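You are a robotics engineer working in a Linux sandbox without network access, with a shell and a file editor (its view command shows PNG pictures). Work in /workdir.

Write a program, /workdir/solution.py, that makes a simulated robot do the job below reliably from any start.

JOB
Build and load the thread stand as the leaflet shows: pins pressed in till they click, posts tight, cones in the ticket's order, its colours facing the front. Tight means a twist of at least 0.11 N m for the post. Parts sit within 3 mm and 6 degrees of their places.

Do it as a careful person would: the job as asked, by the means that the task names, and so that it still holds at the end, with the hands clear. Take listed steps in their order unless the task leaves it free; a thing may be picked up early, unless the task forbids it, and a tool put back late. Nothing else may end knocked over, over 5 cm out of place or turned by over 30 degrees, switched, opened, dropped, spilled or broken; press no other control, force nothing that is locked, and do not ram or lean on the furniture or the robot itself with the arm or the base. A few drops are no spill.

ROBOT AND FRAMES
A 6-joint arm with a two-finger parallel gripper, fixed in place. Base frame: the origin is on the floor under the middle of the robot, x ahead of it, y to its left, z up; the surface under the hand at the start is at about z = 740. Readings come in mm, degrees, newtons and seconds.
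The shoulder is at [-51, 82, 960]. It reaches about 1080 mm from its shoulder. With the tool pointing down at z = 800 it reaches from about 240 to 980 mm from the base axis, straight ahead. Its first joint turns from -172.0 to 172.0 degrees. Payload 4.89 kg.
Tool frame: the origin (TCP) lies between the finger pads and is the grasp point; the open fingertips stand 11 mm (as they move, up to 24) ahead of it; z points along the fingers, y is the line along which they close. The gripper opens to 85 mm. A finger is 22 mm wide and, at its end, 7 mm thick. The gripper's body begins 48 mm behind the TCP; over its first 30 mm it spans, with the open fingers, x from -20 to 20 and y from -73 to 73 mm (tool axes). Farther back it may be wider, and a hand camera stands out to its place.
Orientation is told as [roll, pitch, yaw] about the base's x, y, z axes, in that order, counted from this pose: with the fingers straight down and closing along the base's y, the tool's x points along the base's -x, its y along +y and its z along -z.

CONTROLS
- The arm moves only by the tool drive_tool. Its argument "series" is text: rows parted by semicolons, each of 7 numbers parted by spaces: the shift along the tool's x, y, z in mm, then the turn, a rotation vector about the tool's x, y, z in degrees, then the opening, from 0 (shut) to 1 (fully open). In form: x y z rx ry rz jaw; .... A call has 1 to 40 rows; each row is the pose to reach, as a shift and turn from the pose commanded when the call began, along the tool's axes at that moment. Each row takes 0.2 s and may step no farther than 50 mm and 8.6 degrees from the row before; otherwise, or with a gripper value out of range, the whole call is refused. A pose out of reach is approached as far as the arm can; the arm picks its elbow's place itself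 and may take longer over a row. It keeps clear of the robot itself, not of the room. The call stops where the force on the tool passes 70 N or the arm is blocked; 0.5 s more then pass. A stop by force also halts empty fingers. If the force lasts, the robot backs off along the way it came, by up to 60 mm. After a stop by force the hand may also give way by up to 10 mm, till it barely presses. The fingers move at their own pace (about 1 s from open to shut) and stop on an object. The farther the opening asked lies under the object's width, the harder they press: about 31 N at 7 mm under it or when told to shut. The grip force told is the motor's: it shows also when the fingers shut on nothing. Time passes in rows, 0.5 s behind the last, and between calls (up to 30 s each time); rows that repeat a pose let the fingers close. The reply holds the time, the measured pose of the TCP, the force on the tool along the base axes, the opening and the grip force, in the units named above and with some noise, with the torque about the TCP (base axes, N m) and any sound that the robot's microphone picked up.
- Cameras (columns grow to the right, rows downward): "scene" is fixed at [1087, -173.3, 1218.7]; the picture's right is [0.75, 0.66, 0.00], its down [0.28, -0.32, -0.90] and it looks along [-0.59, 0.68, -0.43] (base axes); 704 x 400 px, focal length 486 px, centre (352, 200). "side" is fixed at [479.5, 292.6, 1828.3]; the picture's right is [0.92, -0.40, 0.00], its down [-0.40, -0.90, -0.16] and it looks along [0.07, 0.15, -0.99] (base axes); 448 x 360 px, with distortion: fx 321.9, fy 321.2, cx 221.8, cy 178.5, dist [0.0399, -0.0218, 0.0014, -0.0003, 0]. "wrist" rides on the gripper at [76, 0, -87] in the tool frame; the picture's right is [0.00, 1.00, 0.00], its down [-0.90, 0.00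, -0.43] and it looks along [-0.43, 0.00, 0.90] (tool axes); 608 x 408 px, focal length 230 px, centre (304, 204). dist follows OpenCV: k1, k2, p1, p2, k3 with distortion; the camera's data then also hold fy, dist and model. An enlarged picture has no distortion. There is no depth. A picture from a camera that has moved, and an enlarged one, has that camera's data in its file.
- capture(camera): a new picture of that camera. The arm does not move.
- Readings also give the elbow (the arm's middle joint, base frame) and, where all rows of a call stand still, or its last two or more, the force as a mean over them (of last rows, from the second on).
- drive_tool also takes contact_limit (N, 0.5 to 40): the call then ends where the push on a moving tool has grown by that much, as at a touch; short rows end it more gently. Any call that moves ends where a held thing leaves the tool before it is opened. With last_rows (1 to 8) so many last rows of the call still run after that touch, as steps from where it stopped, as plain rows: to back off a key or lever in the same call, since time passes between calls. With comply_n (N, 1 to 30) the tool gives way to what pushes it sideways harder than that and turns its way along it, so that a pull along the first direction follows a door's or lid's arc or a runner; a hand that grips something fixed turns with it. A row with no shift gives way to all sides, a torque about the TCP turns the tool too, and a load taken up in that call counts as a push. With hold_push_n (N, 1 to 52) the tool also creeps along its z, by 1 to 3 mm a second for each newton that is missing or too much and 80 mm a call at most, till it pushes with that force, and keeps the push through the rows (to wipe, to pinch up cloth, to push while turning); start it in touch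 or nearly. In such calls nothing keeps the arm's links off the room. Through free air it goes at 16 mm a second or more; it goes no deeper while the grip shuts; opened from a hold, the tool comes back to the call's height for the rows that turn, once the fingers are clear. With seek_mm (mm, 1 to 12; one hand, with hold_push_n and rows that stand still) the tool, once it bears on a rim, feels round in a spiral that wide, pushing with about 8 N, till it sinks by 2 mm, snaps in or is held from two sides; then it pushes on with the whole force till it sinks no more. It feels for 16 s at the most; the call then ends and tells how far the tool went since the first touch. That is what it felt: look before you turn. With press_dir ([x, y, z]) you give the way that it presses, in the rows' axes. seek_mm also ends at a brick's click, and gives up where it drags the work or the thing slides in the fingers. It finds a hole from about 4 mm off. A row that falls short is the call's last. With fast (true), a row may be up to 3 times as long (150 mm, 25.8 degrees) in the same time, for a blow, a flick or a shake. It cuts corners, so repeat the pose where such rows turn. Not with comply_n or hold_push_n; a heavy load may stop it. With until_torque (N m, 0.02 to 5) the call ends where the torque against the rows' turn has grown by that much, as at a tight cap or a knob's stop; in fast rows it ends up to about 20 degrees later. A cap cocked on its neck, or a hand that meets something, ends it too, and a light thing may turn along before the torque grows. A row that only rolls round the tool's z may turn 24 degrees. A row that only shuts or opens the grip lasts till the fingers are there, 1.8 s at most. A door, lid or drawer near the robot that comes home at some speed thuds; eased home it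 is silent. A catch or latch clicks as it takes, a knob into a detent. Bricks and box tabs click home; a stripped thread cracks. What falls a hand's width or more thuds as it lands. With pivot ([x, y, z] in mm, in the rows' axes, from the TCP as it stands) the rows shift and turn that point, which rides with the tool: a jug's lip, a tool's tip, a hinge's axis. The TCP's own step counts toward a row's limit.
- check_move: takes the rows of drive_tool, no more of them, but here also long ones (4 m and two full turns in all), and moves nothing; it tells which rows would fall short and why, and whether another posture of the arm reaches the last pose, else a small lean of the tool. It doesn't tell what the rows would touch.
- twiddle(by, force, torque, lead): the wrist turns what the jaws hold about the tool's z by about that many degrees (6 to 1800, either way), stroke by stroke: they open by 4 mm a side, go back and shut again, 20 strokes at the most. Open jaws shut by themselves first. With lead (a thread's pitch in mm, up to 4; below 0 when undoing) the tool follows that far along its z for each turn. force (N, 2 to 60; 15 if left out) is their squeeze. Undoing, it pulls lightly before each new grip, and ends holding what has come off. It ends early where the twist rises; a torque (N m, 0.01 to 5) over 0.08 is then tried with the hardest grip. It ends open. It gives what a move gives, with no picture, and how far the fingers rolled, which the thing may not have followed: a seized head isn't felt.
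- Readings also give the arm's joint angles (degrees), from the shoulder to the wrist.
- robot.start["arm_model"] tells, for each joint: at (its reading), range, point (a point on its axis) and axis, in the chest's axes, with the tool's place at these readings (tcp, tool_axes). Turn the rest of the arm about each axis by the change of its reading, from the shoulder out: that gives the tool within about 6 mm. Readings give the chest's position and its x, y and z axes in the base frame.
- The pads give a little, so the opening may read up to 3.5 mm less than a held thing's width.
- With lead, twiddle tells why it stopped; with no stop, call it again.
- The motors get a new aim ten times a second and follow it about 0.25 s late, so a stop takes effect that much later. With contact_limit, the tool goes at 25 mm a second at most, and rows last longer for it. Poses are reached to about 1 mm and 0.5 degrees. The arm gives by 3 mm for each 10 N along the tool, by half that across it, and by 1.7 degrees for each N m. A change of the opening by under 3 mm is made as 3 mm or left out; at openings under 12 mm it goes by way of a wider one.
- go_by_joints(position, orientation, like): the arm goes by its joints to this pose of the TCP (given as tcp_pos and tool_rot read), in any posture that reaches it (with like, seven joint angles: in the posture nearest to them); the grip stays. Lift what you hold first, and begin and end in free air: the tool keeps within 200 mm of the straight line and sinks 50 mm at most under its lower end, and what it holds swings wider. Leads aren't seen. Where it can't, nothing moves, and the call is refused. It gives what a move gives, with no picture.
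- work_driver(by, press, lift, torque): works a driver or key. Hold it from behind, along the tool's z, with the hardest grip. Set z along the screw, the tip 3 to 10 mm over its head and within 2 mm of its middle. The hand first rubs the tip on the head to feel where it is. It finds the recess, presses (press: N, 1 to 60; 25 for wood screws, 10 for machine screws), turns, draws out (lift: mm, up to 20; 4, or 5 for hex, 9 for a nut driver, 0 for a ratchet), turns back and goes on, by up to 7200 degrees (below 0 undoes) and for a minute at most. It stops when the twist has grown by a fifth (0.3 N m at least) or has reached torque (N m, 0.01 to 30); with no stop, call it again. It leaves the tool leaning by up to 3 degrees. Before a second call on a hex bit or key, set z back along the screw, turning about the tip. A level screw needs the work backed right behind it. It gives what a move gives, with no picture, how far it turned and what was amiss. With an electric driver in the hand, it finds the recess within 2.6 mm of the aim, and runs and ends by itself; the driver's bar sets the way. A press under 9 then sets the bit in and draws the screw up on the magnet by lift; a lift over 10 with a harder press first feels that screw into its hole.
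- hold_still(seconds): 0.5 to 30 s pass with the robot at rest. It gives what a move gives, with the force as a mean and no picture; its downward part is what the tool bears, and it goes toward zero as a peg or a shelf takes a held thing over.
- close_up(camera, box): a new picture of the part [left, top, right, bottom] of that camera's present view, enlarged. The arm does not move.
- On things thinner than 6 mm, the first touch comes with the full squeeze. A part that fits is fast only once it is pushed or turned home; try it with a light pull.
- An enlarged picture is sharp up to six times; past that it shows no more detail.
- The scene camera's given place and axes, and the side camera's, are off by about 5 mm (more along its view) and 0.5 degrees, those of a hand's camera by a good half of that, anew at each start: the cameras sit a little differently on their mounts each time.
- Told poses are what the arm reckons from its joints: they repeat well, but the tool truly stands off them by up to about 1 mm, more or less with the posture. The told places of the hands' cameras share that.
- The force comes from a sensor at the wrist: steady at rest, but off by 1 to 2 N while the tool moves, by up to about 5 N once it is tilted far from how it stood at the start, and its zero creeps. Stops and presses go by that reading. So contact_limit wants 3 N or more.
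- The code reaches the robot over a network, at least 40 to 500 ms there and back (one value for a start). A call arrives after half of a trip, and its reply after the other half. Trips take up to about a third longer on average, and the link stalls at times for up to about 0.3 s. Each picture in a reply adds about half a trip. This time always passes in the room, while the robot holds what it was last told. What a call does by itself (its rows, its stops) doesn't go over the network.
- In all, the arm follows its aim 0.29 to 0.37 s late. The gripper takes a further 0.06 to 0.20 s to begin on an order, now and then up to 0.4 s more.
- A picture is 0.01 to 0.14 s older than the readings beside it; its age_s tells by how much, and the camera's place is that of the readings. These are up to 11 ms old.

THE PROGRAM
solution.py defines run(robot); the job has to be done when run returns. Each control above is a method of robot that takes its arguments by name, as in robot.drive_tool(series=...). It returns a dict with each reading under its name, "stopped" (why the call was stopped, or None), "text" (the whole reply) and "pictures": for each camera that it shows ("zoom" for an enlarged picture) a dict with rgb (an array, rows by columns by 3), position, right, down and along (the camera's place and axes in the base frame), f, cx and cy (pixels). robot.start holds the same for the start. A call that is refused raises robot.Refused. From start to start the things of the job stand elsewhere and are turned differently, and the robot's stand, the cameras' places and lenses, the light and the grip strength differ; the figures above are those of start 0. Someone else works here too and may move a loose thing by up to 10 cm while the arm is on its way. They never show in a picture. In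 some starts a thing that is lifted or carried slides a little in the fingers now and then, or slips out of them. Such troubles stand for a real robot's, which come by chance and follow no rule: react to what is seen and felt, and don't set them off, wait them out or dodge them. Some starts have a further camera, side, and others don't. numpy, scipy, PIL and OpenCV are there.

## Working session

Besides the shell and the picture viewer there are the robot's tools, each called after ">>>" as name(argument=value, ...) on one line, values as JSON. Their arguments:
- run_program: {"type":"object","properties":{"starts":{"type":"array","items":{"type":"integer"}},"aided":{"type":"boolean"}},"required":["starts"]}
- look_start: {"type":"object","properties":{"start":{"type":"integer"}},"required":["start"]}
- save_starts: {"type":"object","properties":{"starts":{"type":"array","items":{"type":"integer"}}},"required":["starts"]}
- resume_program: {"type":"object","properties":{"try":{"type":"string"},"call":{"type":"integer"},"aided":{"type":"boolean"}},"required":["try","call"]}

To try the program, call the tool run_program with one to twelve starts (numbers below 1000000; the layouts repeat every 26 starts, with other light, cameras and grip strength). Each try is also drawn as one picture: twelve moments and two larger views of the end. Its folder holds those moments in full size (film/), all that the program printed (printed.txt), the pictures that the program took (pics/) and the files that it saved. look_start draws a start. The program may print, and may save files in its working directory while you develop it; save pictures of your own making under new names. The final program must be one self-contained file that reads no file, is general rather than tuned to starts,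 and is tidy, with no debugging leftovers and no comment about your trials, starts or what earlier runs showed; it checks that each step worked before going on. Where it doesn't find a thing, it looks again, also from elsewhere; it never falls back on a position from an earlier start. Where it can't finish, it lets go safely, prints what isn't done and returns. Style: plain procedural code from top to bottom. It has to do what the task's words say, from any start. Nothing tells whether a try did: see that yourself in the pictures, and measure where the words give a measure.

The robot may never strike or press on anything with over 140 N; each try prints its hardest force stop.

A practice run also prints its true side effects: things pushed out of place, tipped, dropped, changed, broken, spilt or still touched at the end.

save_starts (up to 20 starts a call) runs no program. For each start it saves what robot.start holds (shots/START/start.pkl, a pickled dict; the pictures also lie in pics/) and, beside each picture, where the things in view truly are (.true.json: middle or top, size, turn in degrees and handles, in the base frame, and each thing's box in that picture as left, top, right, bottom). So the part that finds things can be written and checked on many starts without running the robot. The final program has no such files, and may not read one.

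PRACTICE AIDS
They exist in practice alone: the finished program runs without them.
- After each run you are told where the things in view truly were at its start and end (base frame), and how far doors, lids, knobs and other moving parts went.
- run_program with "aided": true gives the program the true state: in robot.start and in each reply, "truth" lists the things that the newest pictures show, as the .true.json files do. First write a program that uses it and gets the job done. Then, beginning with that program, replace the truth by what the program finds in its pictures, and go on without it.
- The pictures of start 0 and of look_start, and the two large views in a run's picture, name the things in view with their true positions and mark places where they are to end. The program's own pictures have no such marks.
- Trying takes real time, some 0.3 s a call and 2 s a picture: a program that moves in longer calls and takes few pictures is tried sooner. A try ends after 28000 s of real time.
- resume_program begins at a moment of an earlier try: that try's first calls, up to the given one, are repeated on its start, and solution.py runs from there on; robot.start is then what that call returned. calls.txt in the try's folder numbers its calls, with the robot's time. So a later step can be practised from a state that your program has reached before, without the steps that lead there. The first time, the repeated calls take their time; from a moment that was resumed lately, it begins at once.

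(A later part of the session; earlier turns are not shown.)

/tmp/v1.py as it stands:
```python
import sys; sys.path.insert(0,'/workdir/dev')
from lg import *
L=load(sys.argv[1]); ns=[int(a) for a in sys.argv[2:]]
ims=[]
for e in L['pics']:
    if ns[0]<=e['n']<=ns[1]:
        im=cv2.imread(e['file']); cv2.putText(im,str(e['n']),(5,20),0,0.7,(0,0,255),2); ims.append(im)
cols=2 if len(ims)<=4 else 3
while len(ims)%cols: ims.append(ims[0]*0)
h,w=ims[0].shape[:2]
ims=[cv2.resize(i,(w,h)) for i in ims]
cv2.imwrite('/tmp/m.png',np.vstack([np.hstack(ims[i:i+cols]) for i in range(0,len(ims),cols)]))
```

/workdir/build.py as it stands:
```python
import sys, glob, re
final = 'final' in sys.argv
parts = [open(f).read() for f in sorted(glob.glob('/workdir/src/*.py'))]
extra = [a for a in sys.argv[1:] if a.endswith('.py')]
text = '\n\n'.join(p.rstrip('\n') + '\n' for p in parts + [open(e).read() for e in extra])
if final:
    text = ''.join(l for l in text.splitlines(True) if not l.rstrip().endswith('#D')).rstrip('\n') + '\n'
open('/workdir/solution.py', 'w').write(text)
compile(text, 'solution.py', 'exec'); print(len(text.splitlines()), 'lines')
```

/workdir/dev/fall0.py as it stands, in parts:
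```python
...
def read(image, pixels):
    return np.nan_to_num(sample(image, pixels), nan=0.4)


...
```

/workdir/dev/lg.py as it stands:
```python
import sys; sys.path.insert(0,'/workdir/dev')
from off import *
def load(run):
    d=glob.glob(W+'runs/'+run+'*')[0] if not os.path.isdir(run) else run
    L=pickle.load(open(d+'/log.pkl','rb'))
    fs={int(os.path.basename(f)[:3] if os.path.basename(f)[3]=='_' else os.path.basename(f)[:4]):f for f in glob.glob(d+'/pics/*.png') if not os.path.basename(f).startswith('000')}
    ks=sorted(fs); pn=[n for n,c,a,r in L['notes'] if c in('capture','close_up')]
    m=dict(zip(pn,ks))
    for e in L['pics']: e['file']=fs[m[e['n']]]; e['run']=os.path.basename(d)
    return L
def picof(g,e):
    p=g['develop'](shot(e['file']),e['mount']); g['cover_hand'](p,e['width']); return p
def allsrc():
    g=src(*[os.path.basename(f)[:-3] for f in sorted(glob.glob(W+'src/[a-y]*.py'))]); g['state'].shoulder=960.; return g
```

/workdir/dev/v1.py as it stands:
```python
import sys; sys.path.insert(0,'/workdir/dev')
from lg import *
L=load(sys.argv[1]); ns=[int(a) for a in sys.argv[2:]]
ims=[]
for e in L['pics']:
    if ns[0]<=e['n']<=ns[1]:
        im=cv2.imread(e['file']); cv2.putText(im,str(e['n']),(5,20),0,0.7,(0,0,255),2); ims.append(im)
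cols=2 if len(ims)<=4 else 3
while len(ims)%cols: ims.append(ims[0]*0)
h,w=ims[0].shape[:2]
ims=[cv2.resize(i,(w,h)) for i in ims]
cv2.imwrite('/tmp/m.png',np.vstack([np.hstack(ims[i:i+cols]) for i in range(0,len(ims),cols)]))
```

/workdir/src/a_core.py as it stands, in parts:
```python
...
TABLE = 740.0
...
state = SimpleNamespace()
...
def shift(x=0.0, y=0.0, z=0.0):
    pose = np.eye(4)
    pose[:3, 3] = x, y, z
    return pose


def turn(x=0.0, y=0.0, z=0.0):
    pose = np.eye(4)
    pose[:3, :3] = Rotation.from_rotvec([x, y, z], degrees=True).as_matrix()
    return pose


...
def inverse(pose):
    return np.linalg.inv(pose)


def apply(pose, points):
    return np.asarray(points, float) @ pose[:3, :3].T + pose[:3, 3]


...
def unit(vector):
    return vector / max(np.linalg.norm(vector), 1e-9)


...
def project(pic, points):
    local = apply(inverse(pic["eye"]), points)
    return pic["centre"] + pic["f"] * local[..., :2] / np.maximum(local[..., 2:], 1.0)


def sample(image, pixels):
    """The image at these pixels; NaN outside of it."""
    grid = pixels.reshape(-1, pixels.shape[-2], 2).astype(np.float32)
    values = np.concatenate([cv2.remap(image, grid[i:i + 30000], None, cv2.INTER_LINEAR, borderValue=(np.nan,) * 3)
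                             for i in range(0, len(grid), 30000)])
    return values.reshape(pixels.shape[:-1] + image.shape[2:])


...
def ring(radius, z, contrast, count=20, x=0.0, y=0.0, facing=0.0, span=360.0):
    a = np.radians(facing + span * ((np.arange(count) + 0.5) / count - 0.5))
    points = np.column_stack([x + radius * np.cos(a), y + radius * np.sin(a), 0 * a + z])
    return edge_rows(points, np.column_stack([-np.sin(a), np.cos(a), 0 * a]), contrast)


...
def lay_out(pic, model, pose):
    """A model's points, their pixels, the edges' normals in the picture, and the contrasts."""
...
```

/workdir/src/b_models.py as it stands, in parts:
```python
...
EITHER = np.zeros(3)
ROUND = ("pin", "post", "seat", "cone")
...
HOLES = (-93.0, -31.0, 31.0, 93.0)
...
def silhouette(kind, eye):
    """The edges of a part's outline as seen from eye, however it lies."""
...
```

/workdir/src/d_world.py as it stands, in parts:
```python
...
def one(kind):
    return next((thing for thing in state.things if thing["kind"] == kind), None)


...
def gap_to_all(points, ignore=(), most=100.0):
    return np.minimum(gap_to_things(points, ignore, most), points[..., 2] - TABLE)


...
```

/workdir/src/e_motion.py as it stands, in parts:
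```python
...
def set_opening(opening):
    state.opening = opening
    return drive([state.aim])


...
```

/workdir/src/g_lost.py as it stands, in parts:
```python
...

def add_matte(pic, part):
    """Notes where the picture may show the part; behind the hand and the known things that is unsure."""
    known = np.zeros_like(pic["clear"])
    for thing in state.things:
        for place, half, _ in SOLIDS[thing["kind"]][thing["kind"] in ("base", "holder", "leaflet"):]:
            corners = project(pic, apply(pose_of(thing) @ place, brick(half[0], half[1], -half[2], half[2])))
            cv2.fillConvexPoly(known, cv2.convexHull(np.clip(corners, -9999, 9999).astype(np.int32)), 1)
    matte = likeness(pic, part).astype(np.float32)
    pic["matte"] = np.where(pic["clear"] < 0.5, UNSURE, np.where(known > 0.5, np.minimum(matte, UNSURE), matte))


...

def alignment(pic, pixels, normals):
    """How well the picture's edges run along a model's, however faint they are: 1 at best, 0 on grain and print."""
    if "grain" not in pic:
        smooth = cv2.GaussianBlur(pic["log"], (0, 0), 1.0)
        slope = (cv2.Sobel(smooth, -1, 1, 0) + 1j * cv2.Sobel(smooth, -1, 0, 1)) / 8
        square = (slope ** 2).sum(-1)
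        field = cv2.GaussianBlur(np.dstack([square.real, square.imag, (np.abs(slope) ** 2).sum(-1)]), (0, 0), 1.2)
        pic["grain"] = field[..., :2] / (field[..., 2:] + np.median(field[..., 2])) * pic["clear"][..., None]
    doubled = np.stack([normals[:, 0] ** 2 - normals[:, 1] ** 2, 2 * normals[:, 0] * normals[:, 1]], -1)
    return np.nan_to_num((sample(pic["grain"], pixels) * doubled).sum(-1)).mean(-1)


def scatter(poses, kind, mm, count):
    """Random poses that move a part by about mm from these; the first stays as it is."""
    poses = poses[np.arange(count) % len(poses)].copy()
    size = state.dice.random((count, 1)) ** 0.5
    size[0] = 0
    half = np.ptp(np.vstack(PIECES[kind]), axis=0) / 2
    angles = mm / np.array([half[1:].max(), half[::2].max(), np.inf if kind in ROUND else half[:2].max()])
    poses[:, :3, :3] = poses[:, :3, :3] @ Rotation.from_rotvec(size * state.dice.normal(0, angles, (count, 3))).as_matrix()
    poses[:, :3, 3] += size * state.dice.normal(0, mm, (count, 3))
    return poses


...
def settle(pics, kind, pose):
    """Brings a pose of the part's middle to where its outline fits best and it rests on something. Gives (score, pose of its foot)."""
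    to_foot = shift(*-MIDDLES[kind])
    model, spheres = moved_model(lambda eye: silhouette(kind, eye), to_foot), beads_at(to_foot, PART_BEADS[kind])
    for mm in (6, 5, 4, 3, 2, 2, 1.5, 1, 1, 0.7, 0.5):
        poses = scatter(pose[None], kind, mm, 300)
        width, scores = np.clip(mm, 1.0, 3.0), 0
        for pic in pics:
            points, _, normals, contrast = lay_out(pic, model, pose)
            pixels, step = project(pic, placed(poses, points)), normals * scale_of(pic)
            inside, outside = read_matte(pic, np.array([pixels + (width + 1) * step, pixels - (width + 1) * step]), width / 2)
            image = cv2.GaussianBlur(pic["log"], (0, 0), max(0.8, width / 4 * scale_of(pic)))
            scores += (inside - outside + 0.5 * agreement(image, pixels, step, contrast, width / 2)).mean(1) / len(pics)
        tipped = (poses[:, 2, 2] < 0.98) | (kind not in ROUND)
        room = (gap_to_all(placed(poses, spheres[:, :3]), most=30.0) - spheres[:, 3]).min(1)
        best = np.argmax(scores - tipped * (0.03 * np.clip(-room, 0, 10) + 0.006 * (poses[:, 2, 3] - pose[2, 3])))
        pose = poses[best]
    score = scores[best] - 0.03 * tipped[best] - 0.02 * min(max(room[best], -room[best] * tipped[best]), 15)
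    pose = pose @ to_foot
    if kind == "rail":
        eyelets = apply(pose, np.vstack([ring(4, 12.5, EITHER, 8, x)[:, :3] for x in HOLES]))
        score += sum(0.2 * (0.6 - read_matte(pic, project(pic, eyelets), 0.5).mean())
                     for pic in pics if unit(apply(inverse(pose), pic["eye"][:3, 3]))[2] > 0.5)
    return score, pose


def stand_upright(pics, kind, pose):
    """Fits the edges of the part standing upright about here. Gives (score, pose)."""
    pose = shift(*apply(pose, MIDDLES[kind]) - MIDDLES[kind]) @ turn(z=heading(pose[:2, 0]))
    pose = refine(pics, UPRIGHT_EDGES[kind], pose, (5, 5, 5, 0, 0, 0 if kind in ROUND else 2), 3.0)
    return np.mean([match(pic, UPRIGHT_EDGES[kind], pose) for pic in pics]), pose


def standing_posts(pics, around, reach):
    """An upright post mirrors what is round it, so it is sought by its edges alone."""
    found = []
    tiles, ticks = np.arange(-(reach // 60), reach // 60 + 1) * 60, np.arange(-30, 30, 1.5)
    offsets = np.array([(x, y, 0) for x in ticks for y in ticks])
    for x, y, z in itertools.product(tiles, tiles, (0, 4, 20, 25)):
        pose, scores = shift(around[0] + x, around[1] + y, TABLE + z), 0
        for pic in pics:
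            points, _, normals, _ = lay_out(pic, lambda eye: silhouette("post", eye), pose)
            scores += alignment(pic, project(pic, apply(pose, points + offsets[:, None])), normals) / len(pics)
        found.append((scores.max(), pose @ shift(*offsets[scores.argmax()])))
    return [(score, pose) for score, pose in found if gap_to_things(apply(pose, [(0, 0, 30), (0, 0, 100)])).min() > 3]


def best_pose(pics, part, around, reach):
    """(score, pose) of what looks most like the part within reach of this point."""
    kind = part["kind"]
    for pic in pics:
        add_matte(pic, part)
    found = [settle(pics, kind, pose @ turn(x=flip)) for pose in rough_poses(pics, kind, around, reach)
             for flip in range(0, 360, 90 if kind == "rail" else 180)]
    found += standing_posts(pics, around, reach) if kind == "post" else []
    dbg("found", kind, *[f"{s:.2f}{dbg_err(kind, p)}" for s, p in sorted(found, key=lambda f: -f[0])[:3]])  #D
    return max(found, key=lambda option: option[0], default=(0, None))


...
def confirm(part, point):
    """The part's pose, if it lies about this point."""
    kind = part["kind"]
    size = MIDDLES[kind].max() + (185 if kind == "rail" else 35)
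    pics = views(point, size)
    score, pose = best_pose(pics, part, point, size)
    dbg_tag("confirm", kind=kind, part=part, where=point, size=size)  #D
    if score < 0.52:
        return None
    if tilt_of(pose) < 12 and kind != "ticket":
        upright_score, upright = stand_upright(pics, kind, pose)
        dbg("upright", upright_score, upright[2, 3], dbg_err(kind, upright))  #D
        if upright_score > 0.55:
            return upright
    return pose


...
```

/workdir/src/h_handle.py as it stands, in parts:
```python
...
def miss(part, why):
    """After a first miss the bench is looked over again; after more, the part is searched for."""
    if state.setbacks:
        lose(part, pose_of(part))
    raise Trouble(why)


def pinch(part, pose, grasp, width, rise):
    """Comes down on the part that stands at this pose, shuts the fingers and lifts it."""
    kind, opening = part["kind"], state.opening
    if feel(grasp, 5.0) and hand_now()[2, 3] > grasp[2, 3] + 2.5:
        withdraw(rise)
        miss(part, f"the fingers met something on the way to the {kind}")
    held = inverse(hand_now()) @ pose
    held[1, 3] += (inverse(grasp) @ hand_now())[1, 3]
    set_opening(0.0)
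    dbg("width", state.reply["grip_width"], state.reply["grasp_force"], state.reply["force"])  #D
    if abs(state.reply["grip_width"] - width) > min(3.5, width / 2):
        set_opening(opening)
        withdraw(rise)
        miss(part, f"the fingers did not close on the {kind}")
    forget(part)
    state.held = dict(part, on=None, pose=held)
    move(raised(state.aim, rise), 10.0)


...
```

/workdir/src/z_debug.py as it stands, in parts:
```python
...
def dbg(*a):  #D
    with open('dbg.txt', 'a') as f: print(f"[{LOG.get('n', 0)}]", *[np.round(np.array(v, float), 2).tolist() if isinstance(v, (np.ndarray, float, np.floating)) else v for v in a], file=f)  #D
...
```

```bash
cd /workdir && python3 - <<'EOF'
def sub(f,a,b,n=1):
    s=open(f).read(); assert s.count(a)>=1,(f,a); open(f,'w').write(s.replace(a,b) if n==0 else s.replace(a,b,n))
f='src/g_lost.py'
s=open(f).read()
a=s.index('def alignment'); b=s.index('def scatter')
s=s[:a]+'''def add_grain(pic):
    """Notes which way the picture's edges run, as a doubled angle; faint edges count like strong ones."""
    smooth = cv2.GaussianBlur(pic["log"], (0, 0), 1.0)
    slope = cv2.Sobel(smooth, -1, 1, 0) + 1j * cv2.Sobel(smooth, -1, 0, 1)
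    square = (slope ** 2).sum(-1)
    field = cv2.GaussianBlur(np.dstack([square.real, square.imag, (np.abs(slope) ** 2).sum(-1)]), (0, 0), 1.2)
    pic["grain"] = field[..., :2] / (field[..., 2:] + np.median(field[..., 2])) * pic["clear"][..., None]


def alignment(pics, model, pose, offsets=np.zeros((1, 3))):
    """How well the pictures' edges run along the model's, for each offset from this pose."""
    total = 0
    for pic in pics:
        points, _, normals, _ = lay_out(pic, model, pose)
        doubled = np.column_stack([normals[:, 0] ** 2 - normals[:, 1] ** 2, 2 * normals.prod(1)])
        total += np.nan_to_num((sample(pic["grain"], project(pic, apply(pose, points + offsets[:, None]))) * doubled).sum(-1)).mean(1)
    return total / len(pics)


'''+s[b:]
a=s.index('def standing_posts'); b=s.index('def best_pose')
s=s[:a]+'''def standing_posts(pics, around, reach):
    """An upright post mirrors what is round it, so it is sought by its edges alone."""
    def model(eye):
        return np.vstack([silhouette("post", eye), ring(10.8, 149, EITHER)])

    found = []
    tiles, ticks = np.arange(-(reach // 60), reach // 60 + 1) * 60, np.arange(-30, 30, 1.5)
    offsets = np.array([(x, y, 0) for x in ticks for y in ticks])
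    for x, y, z in itertools.product(tiles, tiles, (0, 4, 20, 25)):
        pose = shift(around[0] + x, around[1] + y, TABLE + z)
        scores = alignment(pics, model, pose, offsets)
        pose = pose @ shift(*offsets[scores.argmax()])
        gaps = gap_to_all(apply(pose, [(0, 0, 0), (0, 0, 30), (0, 0, 100)]))
        if gaps[0] < 3 < gaps[1:].min():
            found.append((scores.max(), pose))
    return found


'''+s[b:]
open(f,'w').write(s)
sub(f,'''        add_matte(pic, part)
''','''        add_matte(pic, part)
        add_grain(pic)
''')
sub(f,'''    pose = pose @ to_foot
    if kind == "rail":''','''    score, pose = (score + alignment(pics, model, pose)[0]) / 2, pose @ to_foot
    if kind == "rail":''')
sub(f,'score += sum(0.2 *','score += sum(0.1 *')
EOF
(python3 dev/fin.py rail > /tmp/o1.txt; python3 dev/fin.py seat >> /tmp/o1.txt;  python3 dev/fin.py cone >> /tmp/o1.txt; python3 dev/fin.py pin '017*' >> /tmp/o1.txt) & python3 dev/fin.py post; wait; cat /tmp/o1.txt
```

```text
16.27:152 zoom 5.4s there -- 0.55 [0, 1, -6] t89/94
16.29:148 zoom 4.9s there -- 0.37 [-32, -28, 29] t49/89
16.29:171 zoom 5.1s there OK 0.41 [0, 2, 0] t89/89
16.31:148 zoom 5.2s there OK 0.34 [1, 0, 0] t0/0
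16.32:151 zoom 5.1s there OK 0.48 [1, -2, 0] t0/0
16.32:176 zoom 5.1s there OK 0.59 [-1, 0, 0] t0/0
16.33:148 zoom 5.1s there OK 0.44 [0, -1, 0] t0/0
16.33:172 zoom 5.1s there OK 0.57 [1, 0, 0] t0/0
17.36:530 confirm 4.1s there OK 0.58 [0, 1, 0] t0/0
17.37:755 search 6.6s there OK 0.57 [0, 0, 0] t0/0
17.37:763 confirm 4.1s there OK 0.59 [0, 0, 0] t0/0
17.37:812 search 6.7s there OK 0.59 [0, -1, -1] t91/91
17.37:820 confirm 4.0s there OK 0.59 [0, -1, 0] t91/91
17.37:836 confirm 3.9s away -- 0.39 [257, -39, 23] t55/91
17.37:853 search 6.7s away -- 0.40 [256, -41, 30] t49/91
true 22 [0.34, 0.41, 0.44, 0.48, 0.57, 0.57, 0.58, 0.59] false 6 [0.55, 0.4, 0.39, 0.37, 0.3, 0.25]
16.26:324 zoom 3.7s there -- 1.06 [0, 0, 2] t154/0
16.28:339 zoom 3.9s there -- 0.84 [2, 12, 2] t169/180
16.30:341 zoom 4.2s there -- 0.95 [4, -4, 1] t91/90
17.36:793 search 8.0s there OK 0.60 [3, 2, 0] t86/93
true 7 [0.6, 0.74, 1.1, 1.1, 1.15, 1.15, 1.26] false 7 [1.06, 0.95, 0.84, 0.22, 0.18, 0.16, 0.1]
16.27:199 zoom 2.5s there -- 1.09 [3, 7, -16] t154/22
true 24 [0.7, 0.8, 0.93, 0.93, 0.95, 0.96, 1.0, 1.05] false 1 [1.09]
16.29:289 zoom 2.6s there -- 0.64 [6, 4, 0] t91/95
16.32:273 zoom 2.3s there -- 0.73 [-5, -4, 0] t95/95
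true 23 [0.65, 0.67, 0.75, 0.76, 0.76, 0.83, 0.85, 0.86] false 2 [0.73, 0.64]
17.35:380 search 2.4s there -- -0.02 [-25, -80, 0] t90/90
17.36:64 search 2.5s there OK 0.58 [0, 0, 0] t90/90
true 113 [0.58, 0.61, 0.65, 0.66, 0.67, 0.67, 0.68, 0.71] false 9 [0.23, 0.14, 0.13, 0.06, 0.0, 0.0, -0.01, -0.02]
```

```bash
cd /workdir && python3 - <<'EOF'
def sub(f,a,b,n=1):
    s=open(f).read(); assert s.count(a)>=1,(f,a); open(f,'w').write(s.replace(a,b) if n==0 else s.replace(a,b,n))
f='src/g_lost.py'
sub(f,'''        tipped = (poses''','''        scores -= 0.5 * (kind not in ROUND) * np.abs(poses[:, 2, 1:3]).min(1)
        tipped = (poses''')
sub(f,'if score < 0.52:','if score < 0.47:')
EOF
python3 dev/fin.py rail > /tmp/o1.txt & python3 dev/fin.py pin 017_start35 380; wait; cat /tmp/o1.txt; grep -A4 '^\[380\]' runs/017_start35/dbg.txt | cut -c1-150
```

```text
17.35:380 search 2.5s there -- 0.18 [282, -88, 53] t134/90
true 0 [] false 1 [0.18]
16.26:324 zoom 3.5s there -- 1.01 [5, -7, 1] t180/0
16.27:342 zoom 3.5s there -- 0.81 [-1, 3, -1] t13/41
16.30:341 zoom 3.8s there -- 0.94 [9, -7, 1] t90/90
16.33:346 zoom 3.6s there -- 0.95 [0, 1, 0] t179/0
17.36:793 search 7.7s there OK 0.58 [3, 2, 0] t93/93
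true 6 [0.58, 0.74, 0.87, 0.95, 1.16, 1.16] false 8 [1.01, 0.95, 0.94, 0.81, 0.17, 0.15, 0.1, -0.01]
[380] found pin 0.27e[-76.1, 5.3, -16.2]t11/2 0.22e[-64.8, -18.3, -19.0]t90/2 0.22e[-63.3, -19.8, -18.9]t90/2
[388] found pin 0.45e[32.6, 167.0, -37.0]t90/2 0.44e[24.2, 177.8, -37.0]t90/2 0.44e[37.4, 161.6, -37.0]t90/2
[396] found pin 0.46e[24.5, 179.4, -37.2]t90/2 0.46e[26.5, 177.0, -37.2]t90/2 0.44e[55.9, 140.8, -37.2]t90/2
[404] found pin 0.71e[0.3, -0.6, 0.7]t89/90 0.65e[1.3, -1.8, 0.3]t90/90 -0.10e[-37.7, 46.7, 133.9]t3/90
[412] found pin 1.10e[0.9, -0.2, 0.1]t90/90 0.98e[1.8, -1.3, 0.1]t90/90 -0.16e[-28.1, 18.8, 68.3]t31/90
```

View /tmp/pin.png

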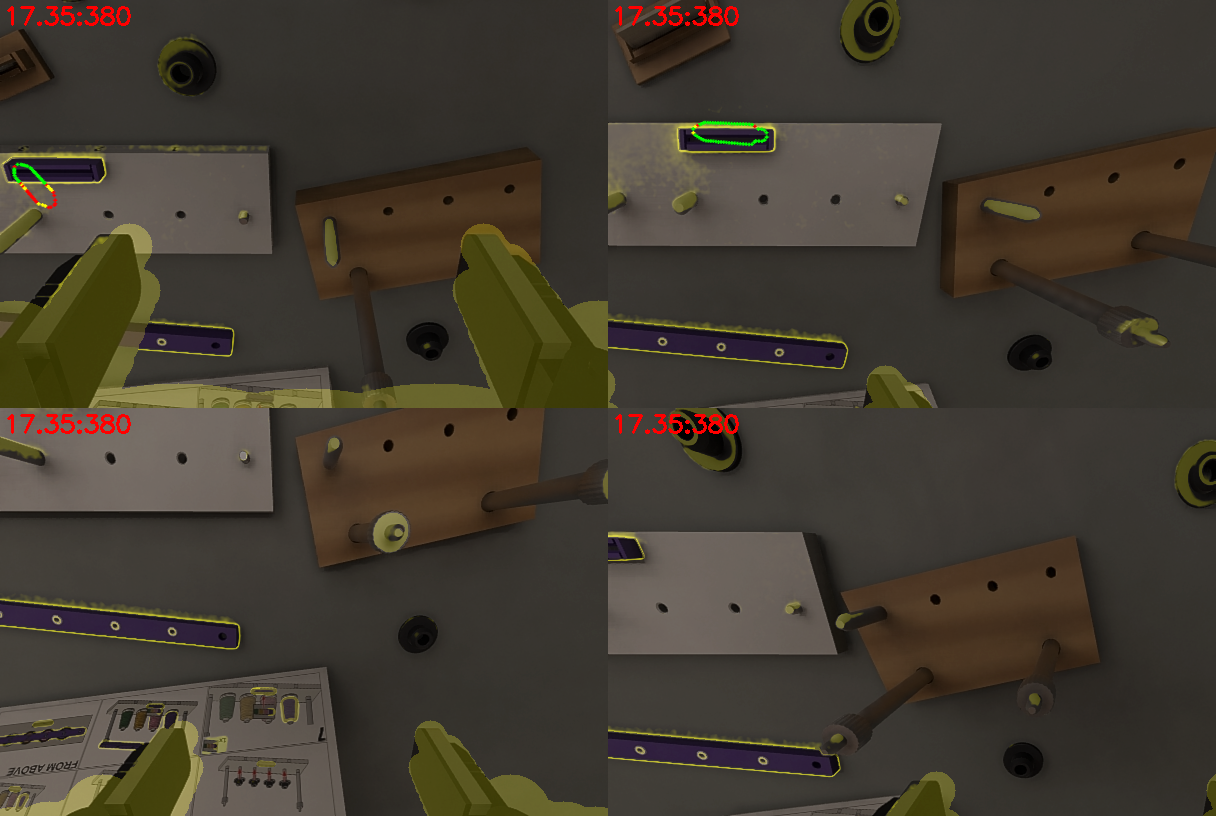

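```bash
cd /workdir && python3 - <<'EOF'
def sub(f,a,b,n=1):
    s=open(f).read(); assert s.count(a)>=1,(f,a); open(f,'w').write(s.replace(a,b) if n==0 else s.replace(a,b,n))
f='src/g_lost.py'
s=open(f).read()
a=s.index('    score, pose = (score + alignment'); b=s.index('def stand_upright')
s=s[:a]+'''    return (score + alignment(pics, model, pose)[0]) / 2, pose @ to_foot


def face_rail(pics, pose):
    """A rail's outline leaves two faces for its eyelets: takes the one where they shine, or else the hidden one."""
    def shine(option):
        rings = np.vstack([ring(4, 12.5, EITHER, 8, x)[:, :3] for x in HOLES])
        steps = [np.nan_to_num(sample(pic["log"], project(pic, apply(option, rings))) - sample(pic["log"], project(pic, apply(option, rings + [15, 0, 0]))))
                 for pic in pics if unit(apply(inverse(option), pic["eye"][:3, 3]))[2] > 0.25]
        return sum(np.percentile(step[:, 1], 60) - 0.15 for step in steps)

    return max((pose @ shift(x, 0, 6) @ turn(x=flip) @ shift(z=-6) for x in sorted(range(-12, 13, 2), key=abs) for flip in (0, 180)), key=shine)


'''+s[b:]
open(f,'w').write(s)
sub(f,'''             for flip in range(0, 360, 90 if kind == "rail" else 180)]''','''             for flip in (0, 90 if kind == "rail" else 180)]''')
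sub(f,'''    return max(found, key=lambda option: option[0], default=(0, None))''','''    score, pose = max(found, key=lambda option: option[0], default=(0, None))
    return score, face_rail(pics, pose) if kind == "rail" and score > 0 else pose''')
EOF
python3 dev/fin.py rail > /tmp/o1.txt & python3 dev/fin.py pin 017_start35 388 396; wait; cat /tmp/o1.txt
```

```text
17.35:388 search 2.7s away -- -0.02 [45, 8, 0] t90/90
17.35:396 confirm 3.1s away -- 0.23 [428, 25, -10] t11/90
true 0 [] false 2 [0.23, -0.02]
16.27:342 zoom 2.2s there -- 0.80 [-1, 3, -4] t12/41
true 9 [0.61, 0.7, 0.87, 0.89, 0.96, 0.96, 1.0, 1.01] false 5 [0.8, 0.14, 0.08, 0.06, -0.0]
```

```bash
cd /workdir && python3 - <<'EOF'
def sub(f,a,b,n=1):
    s=open(f).read(); assert s.count(a)>=1,(f,a); open(f,'w').write(s.replace(a,b) if n==0 else s.replace(a,b,n))
f='src/h_handle.py'
sub(f,'''    set_opening(0.0)
    dbg("width"''','''    set_opening(max(0.0, width - 8))
    dbg("width"''')
sub(f,'''    state.held = dict(part, on=None, pose=held)
''','''    state.held, state.opening = dict(part, on=None, pose=held), 0.0
''')
sub(f,'''    if state.setbacks:
        lose''','''    if state.setbacks and part["on"] is not one("stand"):
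        lose''')
EOF
python3 build.py
```

```text
1835 lines
```

>>> run_program(starts=[38,39,40,41,52,53,54,55], aided=true)

```text
start 38: the program ran to its end; ended at 949 s after 363 calls; force stops 0; side effects: none; picture: runs/019_start38/film.png
truly, at the start (base frame, mm): cone seat middle [447.0, 331.0, 751.0], turned -13.0 degrees; embroidery cone middle [639.0, 123.0, 783.0], turned -78.0 degrees; cone seat middle [218.0, 561.0, 751.0], turned -125.0 degrees; embroidery cone middle [849.0, 346.0, 783.0], turned -26.0 degrees; cone seat middle [320.0, 400.0, 751.0], turned 141.0 degrees; embroidery cone middle [704.0, 184.0, 783.0], turned -32.0 degrees; cone seat middle [278.0, 495.0, 751.0], turned 1.0 degrees; embroidery cone middle [768.0, 261.0, 783.0], turned -27.0 degrees; guide rail middle [688.0, 493.0, 746.0], turned 130.0 degrees; colour ticket middle [514.0, 256.0, 772.0], turned -24.0 degrees; spool pin middle [289.0, 688.0, 788.0], turned -61.0 degrees; spool pin middle [313.0, 644.0, 788.0], turned -61.0 degrees; spool pin middle [337.0, 600.0, 788.0], turned -61.0 degrees; spool pin middle [361.0, 556.0, 788.0], turned -61.0 degrees; post middle [349.0, 703.0, 826.0], turned -61.0 degrees; post middle [406.0, 598.0, 826.0], turned -61.0 degrees
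truly, at the end (base frame, mm): cone seat middle [537.0, 439.0, 771.0], turned -12.0 degrees; embroidery cone middle [494.0, 482.0, 808.0], turned -138.0 degrees; cone seat middle [625.0, 351.0, 771.0], turned -95.0 degrees; embroidery cone middle [537.0, 439.0, 808.0], turned 19.0 degrees; cone seat middle [493.0, 483.0, 771.0], turned 112.0 degrees; embroidery cone middle [581.0, 395.0, 808.0], turned 13.0 degrees; cone seat middle [581.0, 395.0, 771.0], turned 1.0 degrees; embroidery cone middle [625.0, 351.0, 808.0], turned 32.0 degrees; guide rail middle [558.0, 417.0, 916.0], turned -45.0 degrees; colour ticket middle [525.0, 382.0, 784.0], turned -45.0 degrees; spool pin middle [492.0, 483.0, 783.0], turned -75.0 degrees; spool pin middle [536.0, 439.0, 783.0], turned -120.0 degrees; spool pin middle [580.0, 395.0, 783.0], turned -135.0 degrees; spool pin middle [624.0, 351.0, 783.0], turned -106.0 degrees; post middle [453.0, 521.0, 843.0], turned -58.0 degrees; post middle [663.0, 313.0, 843.0], turned -71.0 degrees
Done.

start 39: the program ran to its end; ended at 1085 s after 385 calls; force stops 0; side effects: none; picture: runs/019_start39/film.png
truly, at the start (base frame, mm): cone seat middle [396.0, 493.0, 751.0], turned -40.0 degrees; embroidery cone middle [677.0, 217.0, 783.0], turned -11.0 degrees; cone seat middle [177.0, 687.0, 751.0], turned 10.0 degrees; embroidery cone middle [864.0, 410.0, 783.0], turned -128.0 degrees; cone seat middle [346.0, 607.0, 751.0], turned 61.0 degrees; embroidery cone middle [734.0, 340.0, 783.0], turned -101.0 degrees; cone seat middle [619.0, 314.0, 751.0], turned 70.0 degrees; embroidery cone middle [780.0, 189.0, 783.0], turned -85.0 degrees; guide rail middle [709.0, 624.0, 746.0], turned -47.0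 degrees; colour ticket middle [533.0, 378.0, 772.0], turned -41.0 degrees; spool pin middle [288.0, 775.0, 788.0], turned -20.0 degrees; spool pin middle [335.0, 757.0, 788.0], turned -20.0 degrees; spool pin middle [382.0, 740.0, 788.0], turned -20.0 degrees; spool pin middle [428.0, 722.0, 788.0], turned -20.0 degrees; post middle [323.0, 826.0, 826.0], turned -20.0 degrees; post middle [435.0, 784.0, 826.0], turned -20.0 degrees
truly, at the end (base frame, mm): cone seat middle [529.0, 589.0, 771.0], turned 5.0 degrees; embroidery cone middle [529.0, 590.0, 808.0], turned -71.0 degrees; cone seat middle [660.0, 458.0, 771.0], turned -19.0 degrees; embroidery cone middle [573.0, 545.0, 808.0], turned -98.0 degrees; cone seat middle [616.0, 501.0, 771.0], turned 61.0 degrees; embroidery cone middle [617.0, 501.0, 808.0], turned -56.0 degrees; cone seat middle [572.0, 544.0, 771.0], turned 70.0 degrees; embroidery cone middle [660.0, 457.0, 808.0], turned -9.0 degrees; guide rail middle [596.0, 525.0, 924.0], turned 136.0 degrees; colour ticket middle [751.0, 242.0, 764.0], turned 40.0 degrees; spool pin middle [572.0, 545.0, 783.0], turned 31.0 degrees; spool pin middle [660.0, 458.0, 783.0], turned 61.0 degrees; spool pin middle [616.0, 501.0, 783.0], turned 31.0 degrees; spool pin middle [528.0, 589.0, 783.0], turned -14.0 degrees; post middle [698.0, 418.0, 843.0], turned -27.0 degrees; post middle [489.0, 628.0, 843.0], turned -27.0 degrees
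Trying again: the ticket missed its slot
Not done: ticket (the fallen ticket lies where the fingers cannot get at it).

start 40: the program ran to its end; ended at 986 s after 369 calls; force stops 0; side effects: none; picture: runs/019_start40/film.png
truly, at the start (base frame, mm): cone seat middle [570.0, 800.0, 751.0], turned -171.0 degrees; embroidery cone middle [775.0, 27.0, 783.0], turned -12.0 degrees; cone seat middle [305.0, 410.0, 751.0], turned -146.0 degrees; embroidery cone middle [849.0, 215.0, 783.0], turned -31.0 degrees; cone seat middle [223.0, 630.0, 751.0], turned -14.0 degrees; embroidery cone middle [749.0, 129.0, 783.0], turned -46.0 degrees; cone seat middle [473.0, 279.0, 751.0], turned 99.0 degrees; embroidery cone middle [916.0, 158.0, 783.0], turned -159.0 degrees; guide rail middle [757.0, 393.0, 746.0], turned -44.0 degrees; colour ticket middle [579.0, 201.0, 772.0], turned -30.0 degrees; spool pin middle [305.0, 556.0, 788.0], turned -29.0 degrees; spool pin middle [349.0, 531.0, 788.0], turned -29.0 degrees; spool pin middle [392.0, 507.0, 788.0], turned -29.0 degrees; spool pin middle [436.0, 482.0, 788.0], turned -29.0 degrees; post middle [348.0, 601.0, 826.0], turned -29.0 degrees; post middle [452.0, 542.0, 826.0], turned -29.0 degrees
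truly, at the end (base frame, mm): cone seat middle [695.0, 281.0, 771.0], turned 161.0 degrees; embroidery cone middle [563.0, 413.0, 808.0], turned -72.0 degrees; cone seat middle [563.0, 413.0, 771.0], turned -116.0 degrees; embroidery cone middle [606.0, 369.0, 808.0], turned -91.0 degrees; cone seat middle [651.0, 325.0, 771.0], turned -14.0 degrees; embroidery cone middle [651.0, 325.0, 808.0], turned -2.0 degrees; cone seat middle [607.0, 369.0, 771.0], turned 114.0 degrees; embroidery cone middle [696.0, 281.0, 808.0], turned -99.0 degrees; guide rail middle [629.0, 347.0, 916.0], turned 135.0 degrees; colour ticket middle [595.0, 312.0, 784.0], turned -45.0 degrees; spool pin middle [607.0, 369.0, 783.0], turned 30.0 degrees; spool pin middle [695.0, 281.0, 783.0], turned 47.0 degrees; spool pin middle [651.0, 325.0, 783.0], turned 30.0 degrees; spool pin middle [563.0, 412.0, 783.0], turned -15.0 degrees; post middle [734.0, 242.0, 843.0], turned -27.0 degrees; post middle [524.0, 451.0, 843.0], turned -30.0 degrees
Trying again: the seat is not where it was seen
Done.

start 41: the program ran to its end; ended at 1570 s after 627 calls; force stops 0; side effects: none; picture: runs/019_start41/film.png
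truly, at the start (base frame, mm): cone seat middle [387.0, 897.0, 751.0], turned -40.0 degrees; embroidery cone middle [761.0, 110.0, 783.0], turned 166.0 degrees; cone seat middle [269.0, 815.0, 751.0], turned -48.0 degrees; embroidery cone middle [786.0, 345.0, 783.0], turned -44.0 degrees; cone seat middle [439.0, 433.0, 751.0], turned 74.0 degrees; embroidery cone middle [699.0, 239.0, 783.0], turned -14.0 degrees; cone seat middle [341.0, 548.0, 751.0], turned -83.0 degrees; embroidery cone middle [872.0, 191.0, 783.0], turned -31.0 degrees; guide rail middle [704.0, 532.0, 746.0], turned -41.0 degrees; colour ticket middle [481.0, 346.0, 772.0], turned -42.0 degrees; spool pin middle [382.0, 777.0, 788.0], turned -49.0 degrees; spool pin middle [415.0, 740.0, 788.0], turned -49.0 degrees; spool pin middle [448.0, 702.0, 788.0], turned -49.0 degrees; spool pin middle [481.0, 664.0, 788.0], turned -49.0 degrees; post middle [437.0, 806.0, 826.0], turned -49.0 degrees; post middle [516.0, 715.0, 826.0], turned -49.0 degrees
truly, at the end (base frame, mm): cone seat middle [695.0, 422.0, 771.0], turned -54.0 degrees; embroidery cone middle [565.0, 553.0, 808.0], turned 107.0 degrees; cone seat middle [652.0, 466.0, 771.0], turned -49.0 degrees; embroidery cone middle [607.0, 510.0, 808.0], turned -59.0 degrees; cone seat middle [564.0, 553.0, 771.0], turned 121.0 degrees; embroidery cone middle [652.0, 465.0, 808.0], turned 41.0 degrees; cone seat middle [607.0, 509.0, 771.0], turned -98.0 degrees; embroidery cone middle [696.0, 422.0, 808.0], turned 44.0 degrees; guide rail middle [629.0, 488.0, 916.0], turned -45.0 degrees; colour ticket middle [516.0, 381.0, 741.0], turned -42.0 degrees; spool pin middle [563.0, 553.0, 783.0], turned -179.0 degrees; spool pin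 middle [607.0, 510.0, 783.0], turned -118.0 degrees; spool pin middle [651.0, 466.0, 783.0], turned 31.0 degrees; spool pin middle [695.0, 422.0, 783.0], turned 1.0 degrees; post middle [524.0, 592.0, 843.0], turned -57.0 degrees; post middle [734.0, 384.0, 843.0], turned -43.0 degrees
Trying again: the pin did not go home
Trying again: the pin is not where it was seen
Trying again: the pin is not in its place
Trying again: the pin is not in its place
Trying again: the cone slipped out of the fingers
Trying again: the ticket slipped out of the fingers
Not done: ticket (the fallen ticket lies where the fingers cannot get at it).

start 52: the program ran to its end; ended at 1155 s after 423 calls; force stops 0; side effects: none; picture: runs/019_start52/film.png
truly, at the start (base frame, mm): cone seat middle [364.0, 647.0, 751.0], turned -101.0 degrees; embroidery cone middle [834.0, 222.0, 783.0], turned 48.0 degrees; cone seat middle [190.0, 746.0, 751.0], turned -74.0 degrees; embroidery cone middle [825.0, 421.0, 783.0], turned -34.0 degrees; cone seat middle [436.0, 476.0, 751.0], turned 117.0 degrees; embroidery cone middle [713.0, 293.0, 783.0], turned -99.0 degrees; cone seat middle [310.0, 705.0, 751.0], turned 165.0 degrees; embroidery cone middle [893.0, 315.0, 783.0], turned -93.0 degrees; guide rail middle [706.0, 602.0, 746.0], turned -52.0 degrees; colour ticket middle [527.0, 311.0, 772.0], turned -66.0 degrees; spool pin middle [337.0, 861.0, 788.0], turned -64.0 degrees; spool pin middle [359.0, 816.0, 788.0], turned -64.0 degrees; spool pin middle [381.0, 771.0, 788.0], turned -64.0 degrees; spool pin middle [402.0, 726.0, 788.0], turned -64.0 degrees; post middle [398.0, 874.0, 826.0], turned -64.0 degrees; post middle [450.0, 766.0, 826.0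], turned -64.0 degrees
truly, at the end (base frame, mm): cone seat middle [572.0, 545.0, 771.0], turned -103.0 degrees; embroidery cone middle [528.0, 588.0, 808.0], turned -12.0 degrees; cone seat middle [660.0, 457.0, 771.0], turned -104.0 degrees; embroidery cone middle [572.0, 545.0, 808.0], turned -49.0 degrees; cone seat middle [529.0, 589.0, 771.0], turned 132.0 degrees; embroidery cone middle [616.0, 501.0, 808.0], turned -69.0 degrees; cone seat middle [616.0, 501.0, 771.0], turned 165.0 degrees; embroidery cone middle [660.0, 457.0, 808.0], turned 5.0 degrees; guide rail middle [594.0, 523.0, 916.0], turned -45.0 degrees; colour ticket middle [560.0, 490.0, 784.0], turned -45.0 degrees; spool pin middle [528.0, 589.0, 783.0], turned -79.0 degrees; spool pin middle [572.0, 545.0, 783.0], turned -166.0 degrees; spool pin middle [616.0, 501.0, 783.0], turned -136.0 degrees; spool pin middle [660.0, 457.0, 783.0], turned -106.0 degrees; post middle [489.0, 627.0, 843.0], turned -70.0 degrees; post middle [699.0, 419.0, 843.0], turned -72.0 degrees
Trying again: the pin slipped out of the fingers
Trying again: the cone slipped out of the fingers
Done.

start 53: the program ran to its end; ended at 1099 s after 361 calls; force stops 0; side effects: none; picture: runs/019_start53/film.png
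truly, at the start (base frame, mm): cone seat middle [134.0, 588.0, 751.0], turned -89.0 degrees; embroidery cone middle [688.0, -53.0, 783.0], turned -4.0 degrees; cone seat middle [391.0, 239.0, 751.0], turned -24.0 degrees; embroidery cone middle [774.0, 194.0, 783.0], turned 29.0 degrees; cone seat middle [190.0, 444.0, 751.0], turned -118.0 degrees; embroidery cone middle [694.0, 159.0, 783.0], turned -59.0 degrees; cone seat middle [389.0, 356.0, 751.0], turned 35.0 degrees; embroidery cone middle [825.0, 91.0, 783.0], turned -80.0 degrees; guide rail middle [646.0, 408.0, 746.0], turned -44.0 degrees; colour ticket middle [495.0, 214.0, 772.0], turned -19.0 degrees; spool pin middle [252.0, 629.0, 788.0], turned -54.0 degrees; spool pin middle [281.0, 588.0, 788.0], turned -54.0 degrees; spool pin middle [310.0, 548.0, 788.0], turned -54.0 degrees; spool pin middle [340.0, 507.0, 788.0], turned -54.0 degrees; post middle [309.0, 652.0, 826.0], turned -54.0 degrees; post middle [380.0, 554.0, 826.0], turned -54.0 degrees
truly, at the end (base frame, mm): cone seat middle [624.0, 280.0, 771.0], turned -119.0 degrees; embroidery cone middle [492.0, 412.0, 808.0], turned -49.0 degrees; cone seat middle [493.0, 413.0, 771.0], turned -51.0 degrees; embroidery cone middle [537.0, 368.0, 808.0], turned 75.0 degrees; cone seat middle [537.0, 369.0, 771.0], turned -118.0 degrees; embroidery cone middle [581.0, 324.0, 808.0], turned -14.0 degrees; cone seat middle [581.0, 324.0, 771.0], turned 35.0 degrees; embroidery cone middle [625.0, 281.0, 808.0], turned -20.0 degrees; guide rail middle [559.0, 346.0, 916.0], turned -45.0 degrees; colour ticket middle [525.0, 313.0, 784.0], turned -45.0 degrees; spool pin middle [493.0, 413.0, 783.0], turned -92.0 degrees; spool pin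 middle [537.0, 369.0, 783.0], turned -119.0 degrees; spool pin middle [581.0, 325.0, 783.0], turned 16.0 degrees; spool pin middle [624.0, 281.0, 783.0], turned -122.0 degrees; post middle [455.0, 452.0, 843.0], turned -60.0 degrees; post middle [663.0, 242.0, 843.0], turned -57.0 degrees
Done.

start 54: the program ran to its end; ended at 1039 s after 362 calls; force stops 0; side effects: none; picture: runs/019_start54/film.png
truly, at the start (base frame, mm): cone seat middle [380.0, 414.0, 751.0], turned 171.0 degrees; embroidery cone middle [707.0, 145.0, 783.0], turned 139.0 degrees; cone seat middle [433.0, 347.0, 751.0], turned 77.0 degrees; embroidery cone middle [682.0, 292.0, 783.0], turned 122.0 degrees; cone seat middle [204.0, 672.0, 751.0], turned 169.0 degrees; embroidery cone middle [598.0, 214.0, 783.0], turned -73.0 degrees; cone seat middle [303.0, 578.0, 751.0], turned -134.0 degrees; embroidery cone middle [777.0, 198.0, 783.0], turned -78.0 degrees; guide rail middle [582.0, 530.0, 746.0], turned -47.0 degrees; colour ticket middle [524.0, 267.0, 772.0], turned -56.0 degrees; spool pin middle [307.0, 826.0, 788.0], turned -59.0 degrees; spool pin middle [333.0, 784.0, 788.0], turned -59.0 degrees; spool pin middle [358.0, 741.0, 788.0], turned -59.0 degrees; spool pin middle [384.0, 698.0, 788.0], turned -59.0 degrees; post middle [366.0, 844.0, 826.0], turned -59.0 degrees; post middle [428.0, 741.0, 826.0], turned -59.0 degrees
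truly, at the end (base frame, mm): cone seat middle [501.0, 475.0, 771.0], turned 171.0 degrees; embroidery cone middle [459.0, 519.0, 808.0], turned 79.0 degrees; cone seat middle [458.0, 519.0, 771.0], turned 107.0 degrees; embroidery cone middle [501.0, 476.0, 808.0], turned 106.0 degrees; cone seat middle [589.0, 387.0, 771.0], turned 139.0 degrees; embroidery cone middle [545.0, 431.0, 808.0], turned -28.0 degrees; cone seat middle [545.0, 431.0, 771.0], turned -135.0 degrees; embroidery cone middle [589.0, 388.0, 808.0], turned -18.0 degrees; guide rail middle [524.0, 453.0, 916.0], turned -45.0 degrees; colour ticket middle [489.0, 419.0, 784.0], turned -45.0 degrees; spool pin middle [457.0, 518.0, 783.0], turned -74.0 degrees; spool pin middle [501.0, 475.0, 783.0], turned -105.0 degrees; spool pin middle [545.0, 431.0, 783.0], turned -135.0 degrees; spool pin middle [589.0, 387.0, 783.0], turned -120.0 degrees; post middle [418.0, 557.0, 843.0], turned -57.0 degrees; post middle [628.0, 348.0, 843.0], turned -41.0 degrees
Done.

start 55: the program ran to its end; ended at 980 s after 368 calls; force stops 0; side effects: none; picture: runs/019_start55/film.png
truly, at the start (base frame, mm): cone seat middle [355.0, 552.0, 751.0], turned 26.0 degrees; embroidery cone middle [765.0, 105.0, 783.0], turned -65.0 degrees; cone seat middle [251.0, 551.0, 751.0], turned 164.0 degrees; embroidery cone middle [826.0, 338.0, 783.0], turned -24.0 degrees; cone seat middle [485.0, 377.0, 751.0], turned 148.0 degrees; embroidery cone middle [739.0, 207.0, 783.0], turned -32.0 degrees; cone seat middle [369.0, 454.0, 751.0], turned 155.0 degrees; embroidery cone middle [845.0, 250.0, 783.0], turned -30.0 degrees; guide rail middle [658.0, 507.0, 746.0], turned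 -49.0 degrees; colour ticket middle [564.0, 259.0, 772.0], turned -83.0 degrees; spool pin middle [288.0, 725.0, 788.0], turned -37.0 degrees; spool pin middle [328.0, 695.0, 788.0], turned -37.0 degrees; spool pin middle [367.0, 665.0, 788.0], turned -37.0 degrees; spool pin middle [407.0, 634.0, 788.0], turned -37.0 degrees; post middle [336.0, 764.0, 826.0], turned -37.0 degrees; post middle [432.0, 691.0, 826.0], turned -37.0 degrees
truly, at the end (base frame, mm): cone seat middle [659.0, 387.0, 771.0], turned 56.0 degrees; embroidery cone middle [528.0, 518.0, 808.0], turned -140.0 degrees; cone seat middle [615.0, 431.0, 771.0], turned 164.0 degrees; embroidery cone middle [572.0, 475.0, 808.0], turned -70.0 degrees; cone seat middle [572.0, 475.0, 771.0], turned 115.0 degrees; embroidery cone middle [614.0, 431.0, 808.0], turned 13.0 degrees; cone seat middle [528.0, 518.0, 771.0], turned 125.0 degrees; embroidery cone middle [659.0, 387.0, 808.0], turned 30.0 degrees; guide rail middle [594.0, 452.0, 916.0], turned -45.0 degrees; colour ticket middle [559.0, 419.0, 784.0], turned -45.0 degrees; spool pin middle [528.0, 519.0, 783.0], turned -91.0 degrees; spool pin middle [572.0, 475.0, 783.0], turned -123.0 degrees; spool pin middle [616.0, 431.0, 783.0], turned 34.0 degrees; spool pin middle [659.0, 387.0, 783.0], turned -13.0 degrees; post middle [489.0, 558.0, 843.0], turned -28.0 degrees; post middle [698.0, 348.0, 843.0], turned -45.0 degrees
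Trying again: the seat is not where it was seen
Done.
```

```bash
cd /workdir && sed -n '/===== rail/,$p' runs/019_start39/dbg.txt | cut -c1-220; grep -n "grasp rail" runs/019_*/dbg.txt | cut -c1-150;  sed -n '/grasp rail/,$p' runs/019_start39/dbg.txt | cut -c1-220 | head -40
```

```text
runs/019_start38/dbg.txt:133:[317] grasp rail 17.67 (np.float64(130.13905840034934), 0)
runs/019_start39/dbg.txt:133:[317] grasp rail 17.64 (np.float64(132.56901349819316), 0)
runs/019_start40/dbg.txt:136:[323] grasp rail 17.61 (np.float64(135.8341674930547), 0)
runs/019_start41/dbg.txt:211:[573] grasp rail 10.74 (np.float64(138.9639661075601), 21)
runs/019_start52/dbg.txt:153:[378] grasp rail 17.7 (np.float64(127.80391660423705), 0)
runs/019_start53/dbg.txt:133:[317] grasp rail 17.61 (np.float64(135.97965243326925), 0)
runs/019_start54/dbg.txt:133:[317] grasp rail 17.17 (np.float64(312.7664996687708), 0)
runs/019_start55/dbg.txt:136:[323] grasp rail 14.37 (np.float64(131.24785977706344), 0)
[317] grasp rail 17.64 (np.float64(132.56901349819316), 0)
[320] locate rail 0.51 [0.41, -0.44] e[1.4, -0.2, 0.0]t0/0
[323] width 21.8 31.3 [0.0, -0.2, 0.6]
[324] place rail 10.5 89.8
[329] base 0.6 0.61 [-0.05, -0.1, -0.03]
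[330]     drive_tool stopped in row 12..as far along as the tool got [] [594.5, 523.0, 937.4] [-0.8, 0.5, -0.8] 21.8
[330] touch 2.6 [-0.06, 0.35] [-0.8, 0.5, -0.8]
[335]     drive_tool stopped in row 15..as far along as the tool got [] [594.8, 523.4, 945.7] [-0.1, 0.5, 0.8] 0.0
[335] pat rail 0.79
[339] grasp ticket 18.04 (np.float64(-41.505094970091356), 0)
[342] locate ticket 0.76 [-0.77, 1.32] e[-0.3, 0.6, 0.0]t0/0
[345] width 2.0 25.0 [-0.6, 0.6, 0.0]
[349] base 0.47 0.46 [-0.56, -0.08, 0.1]
[351] ticket slid -3.53
[354] ticket 13 False [0.06, 0.11, 12.79, 14.9, -0.22, 0.0] [0.0, 0.5, 0.0]
[355]     drive_tool stopped in row 4:..as far along as the tool got [] [554.1, 483.5, 817.8] [-0.8, 0.0, 0.0] 2.0
[355] ticket 9 True [-0.49, -0.39, 8.6, 12.0, 0.08, -0.03] [-0.8, 0.0, 0.0]
[355] TROUBLE the ticket missed its slot
[355] set down ticket False 0.0 67.0 0.0 [310.0, -89.96, 30.3]
[359]     drive_tool stopped in row 19..as far along as the tool got [] [750.5, 240.8, 790.2] [-0.3, 0.4, 1.1] 2.0
[359] touch -0.1
[366] base 0.53 0.53 [-0.2, -0.44, -0.01]
[375] found ticket 0.41e[-81.8, 157.4, -2.7]t90/0 0.41e[-81.8, 157.4, -2.7]t90/0 0.41e[-81.9, 157.4, -2.6]t90/0
[383] found ticket 0.54e[-82.0, 158.7, -3.8]t90/0 0.53e[-73.8, 158.5, -3.8]t90/0 0.53e[-81.9, 158.3, -3.7]t90/0
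[383] FAILED the fallen ticket lies where the fingers cannot get at it
```

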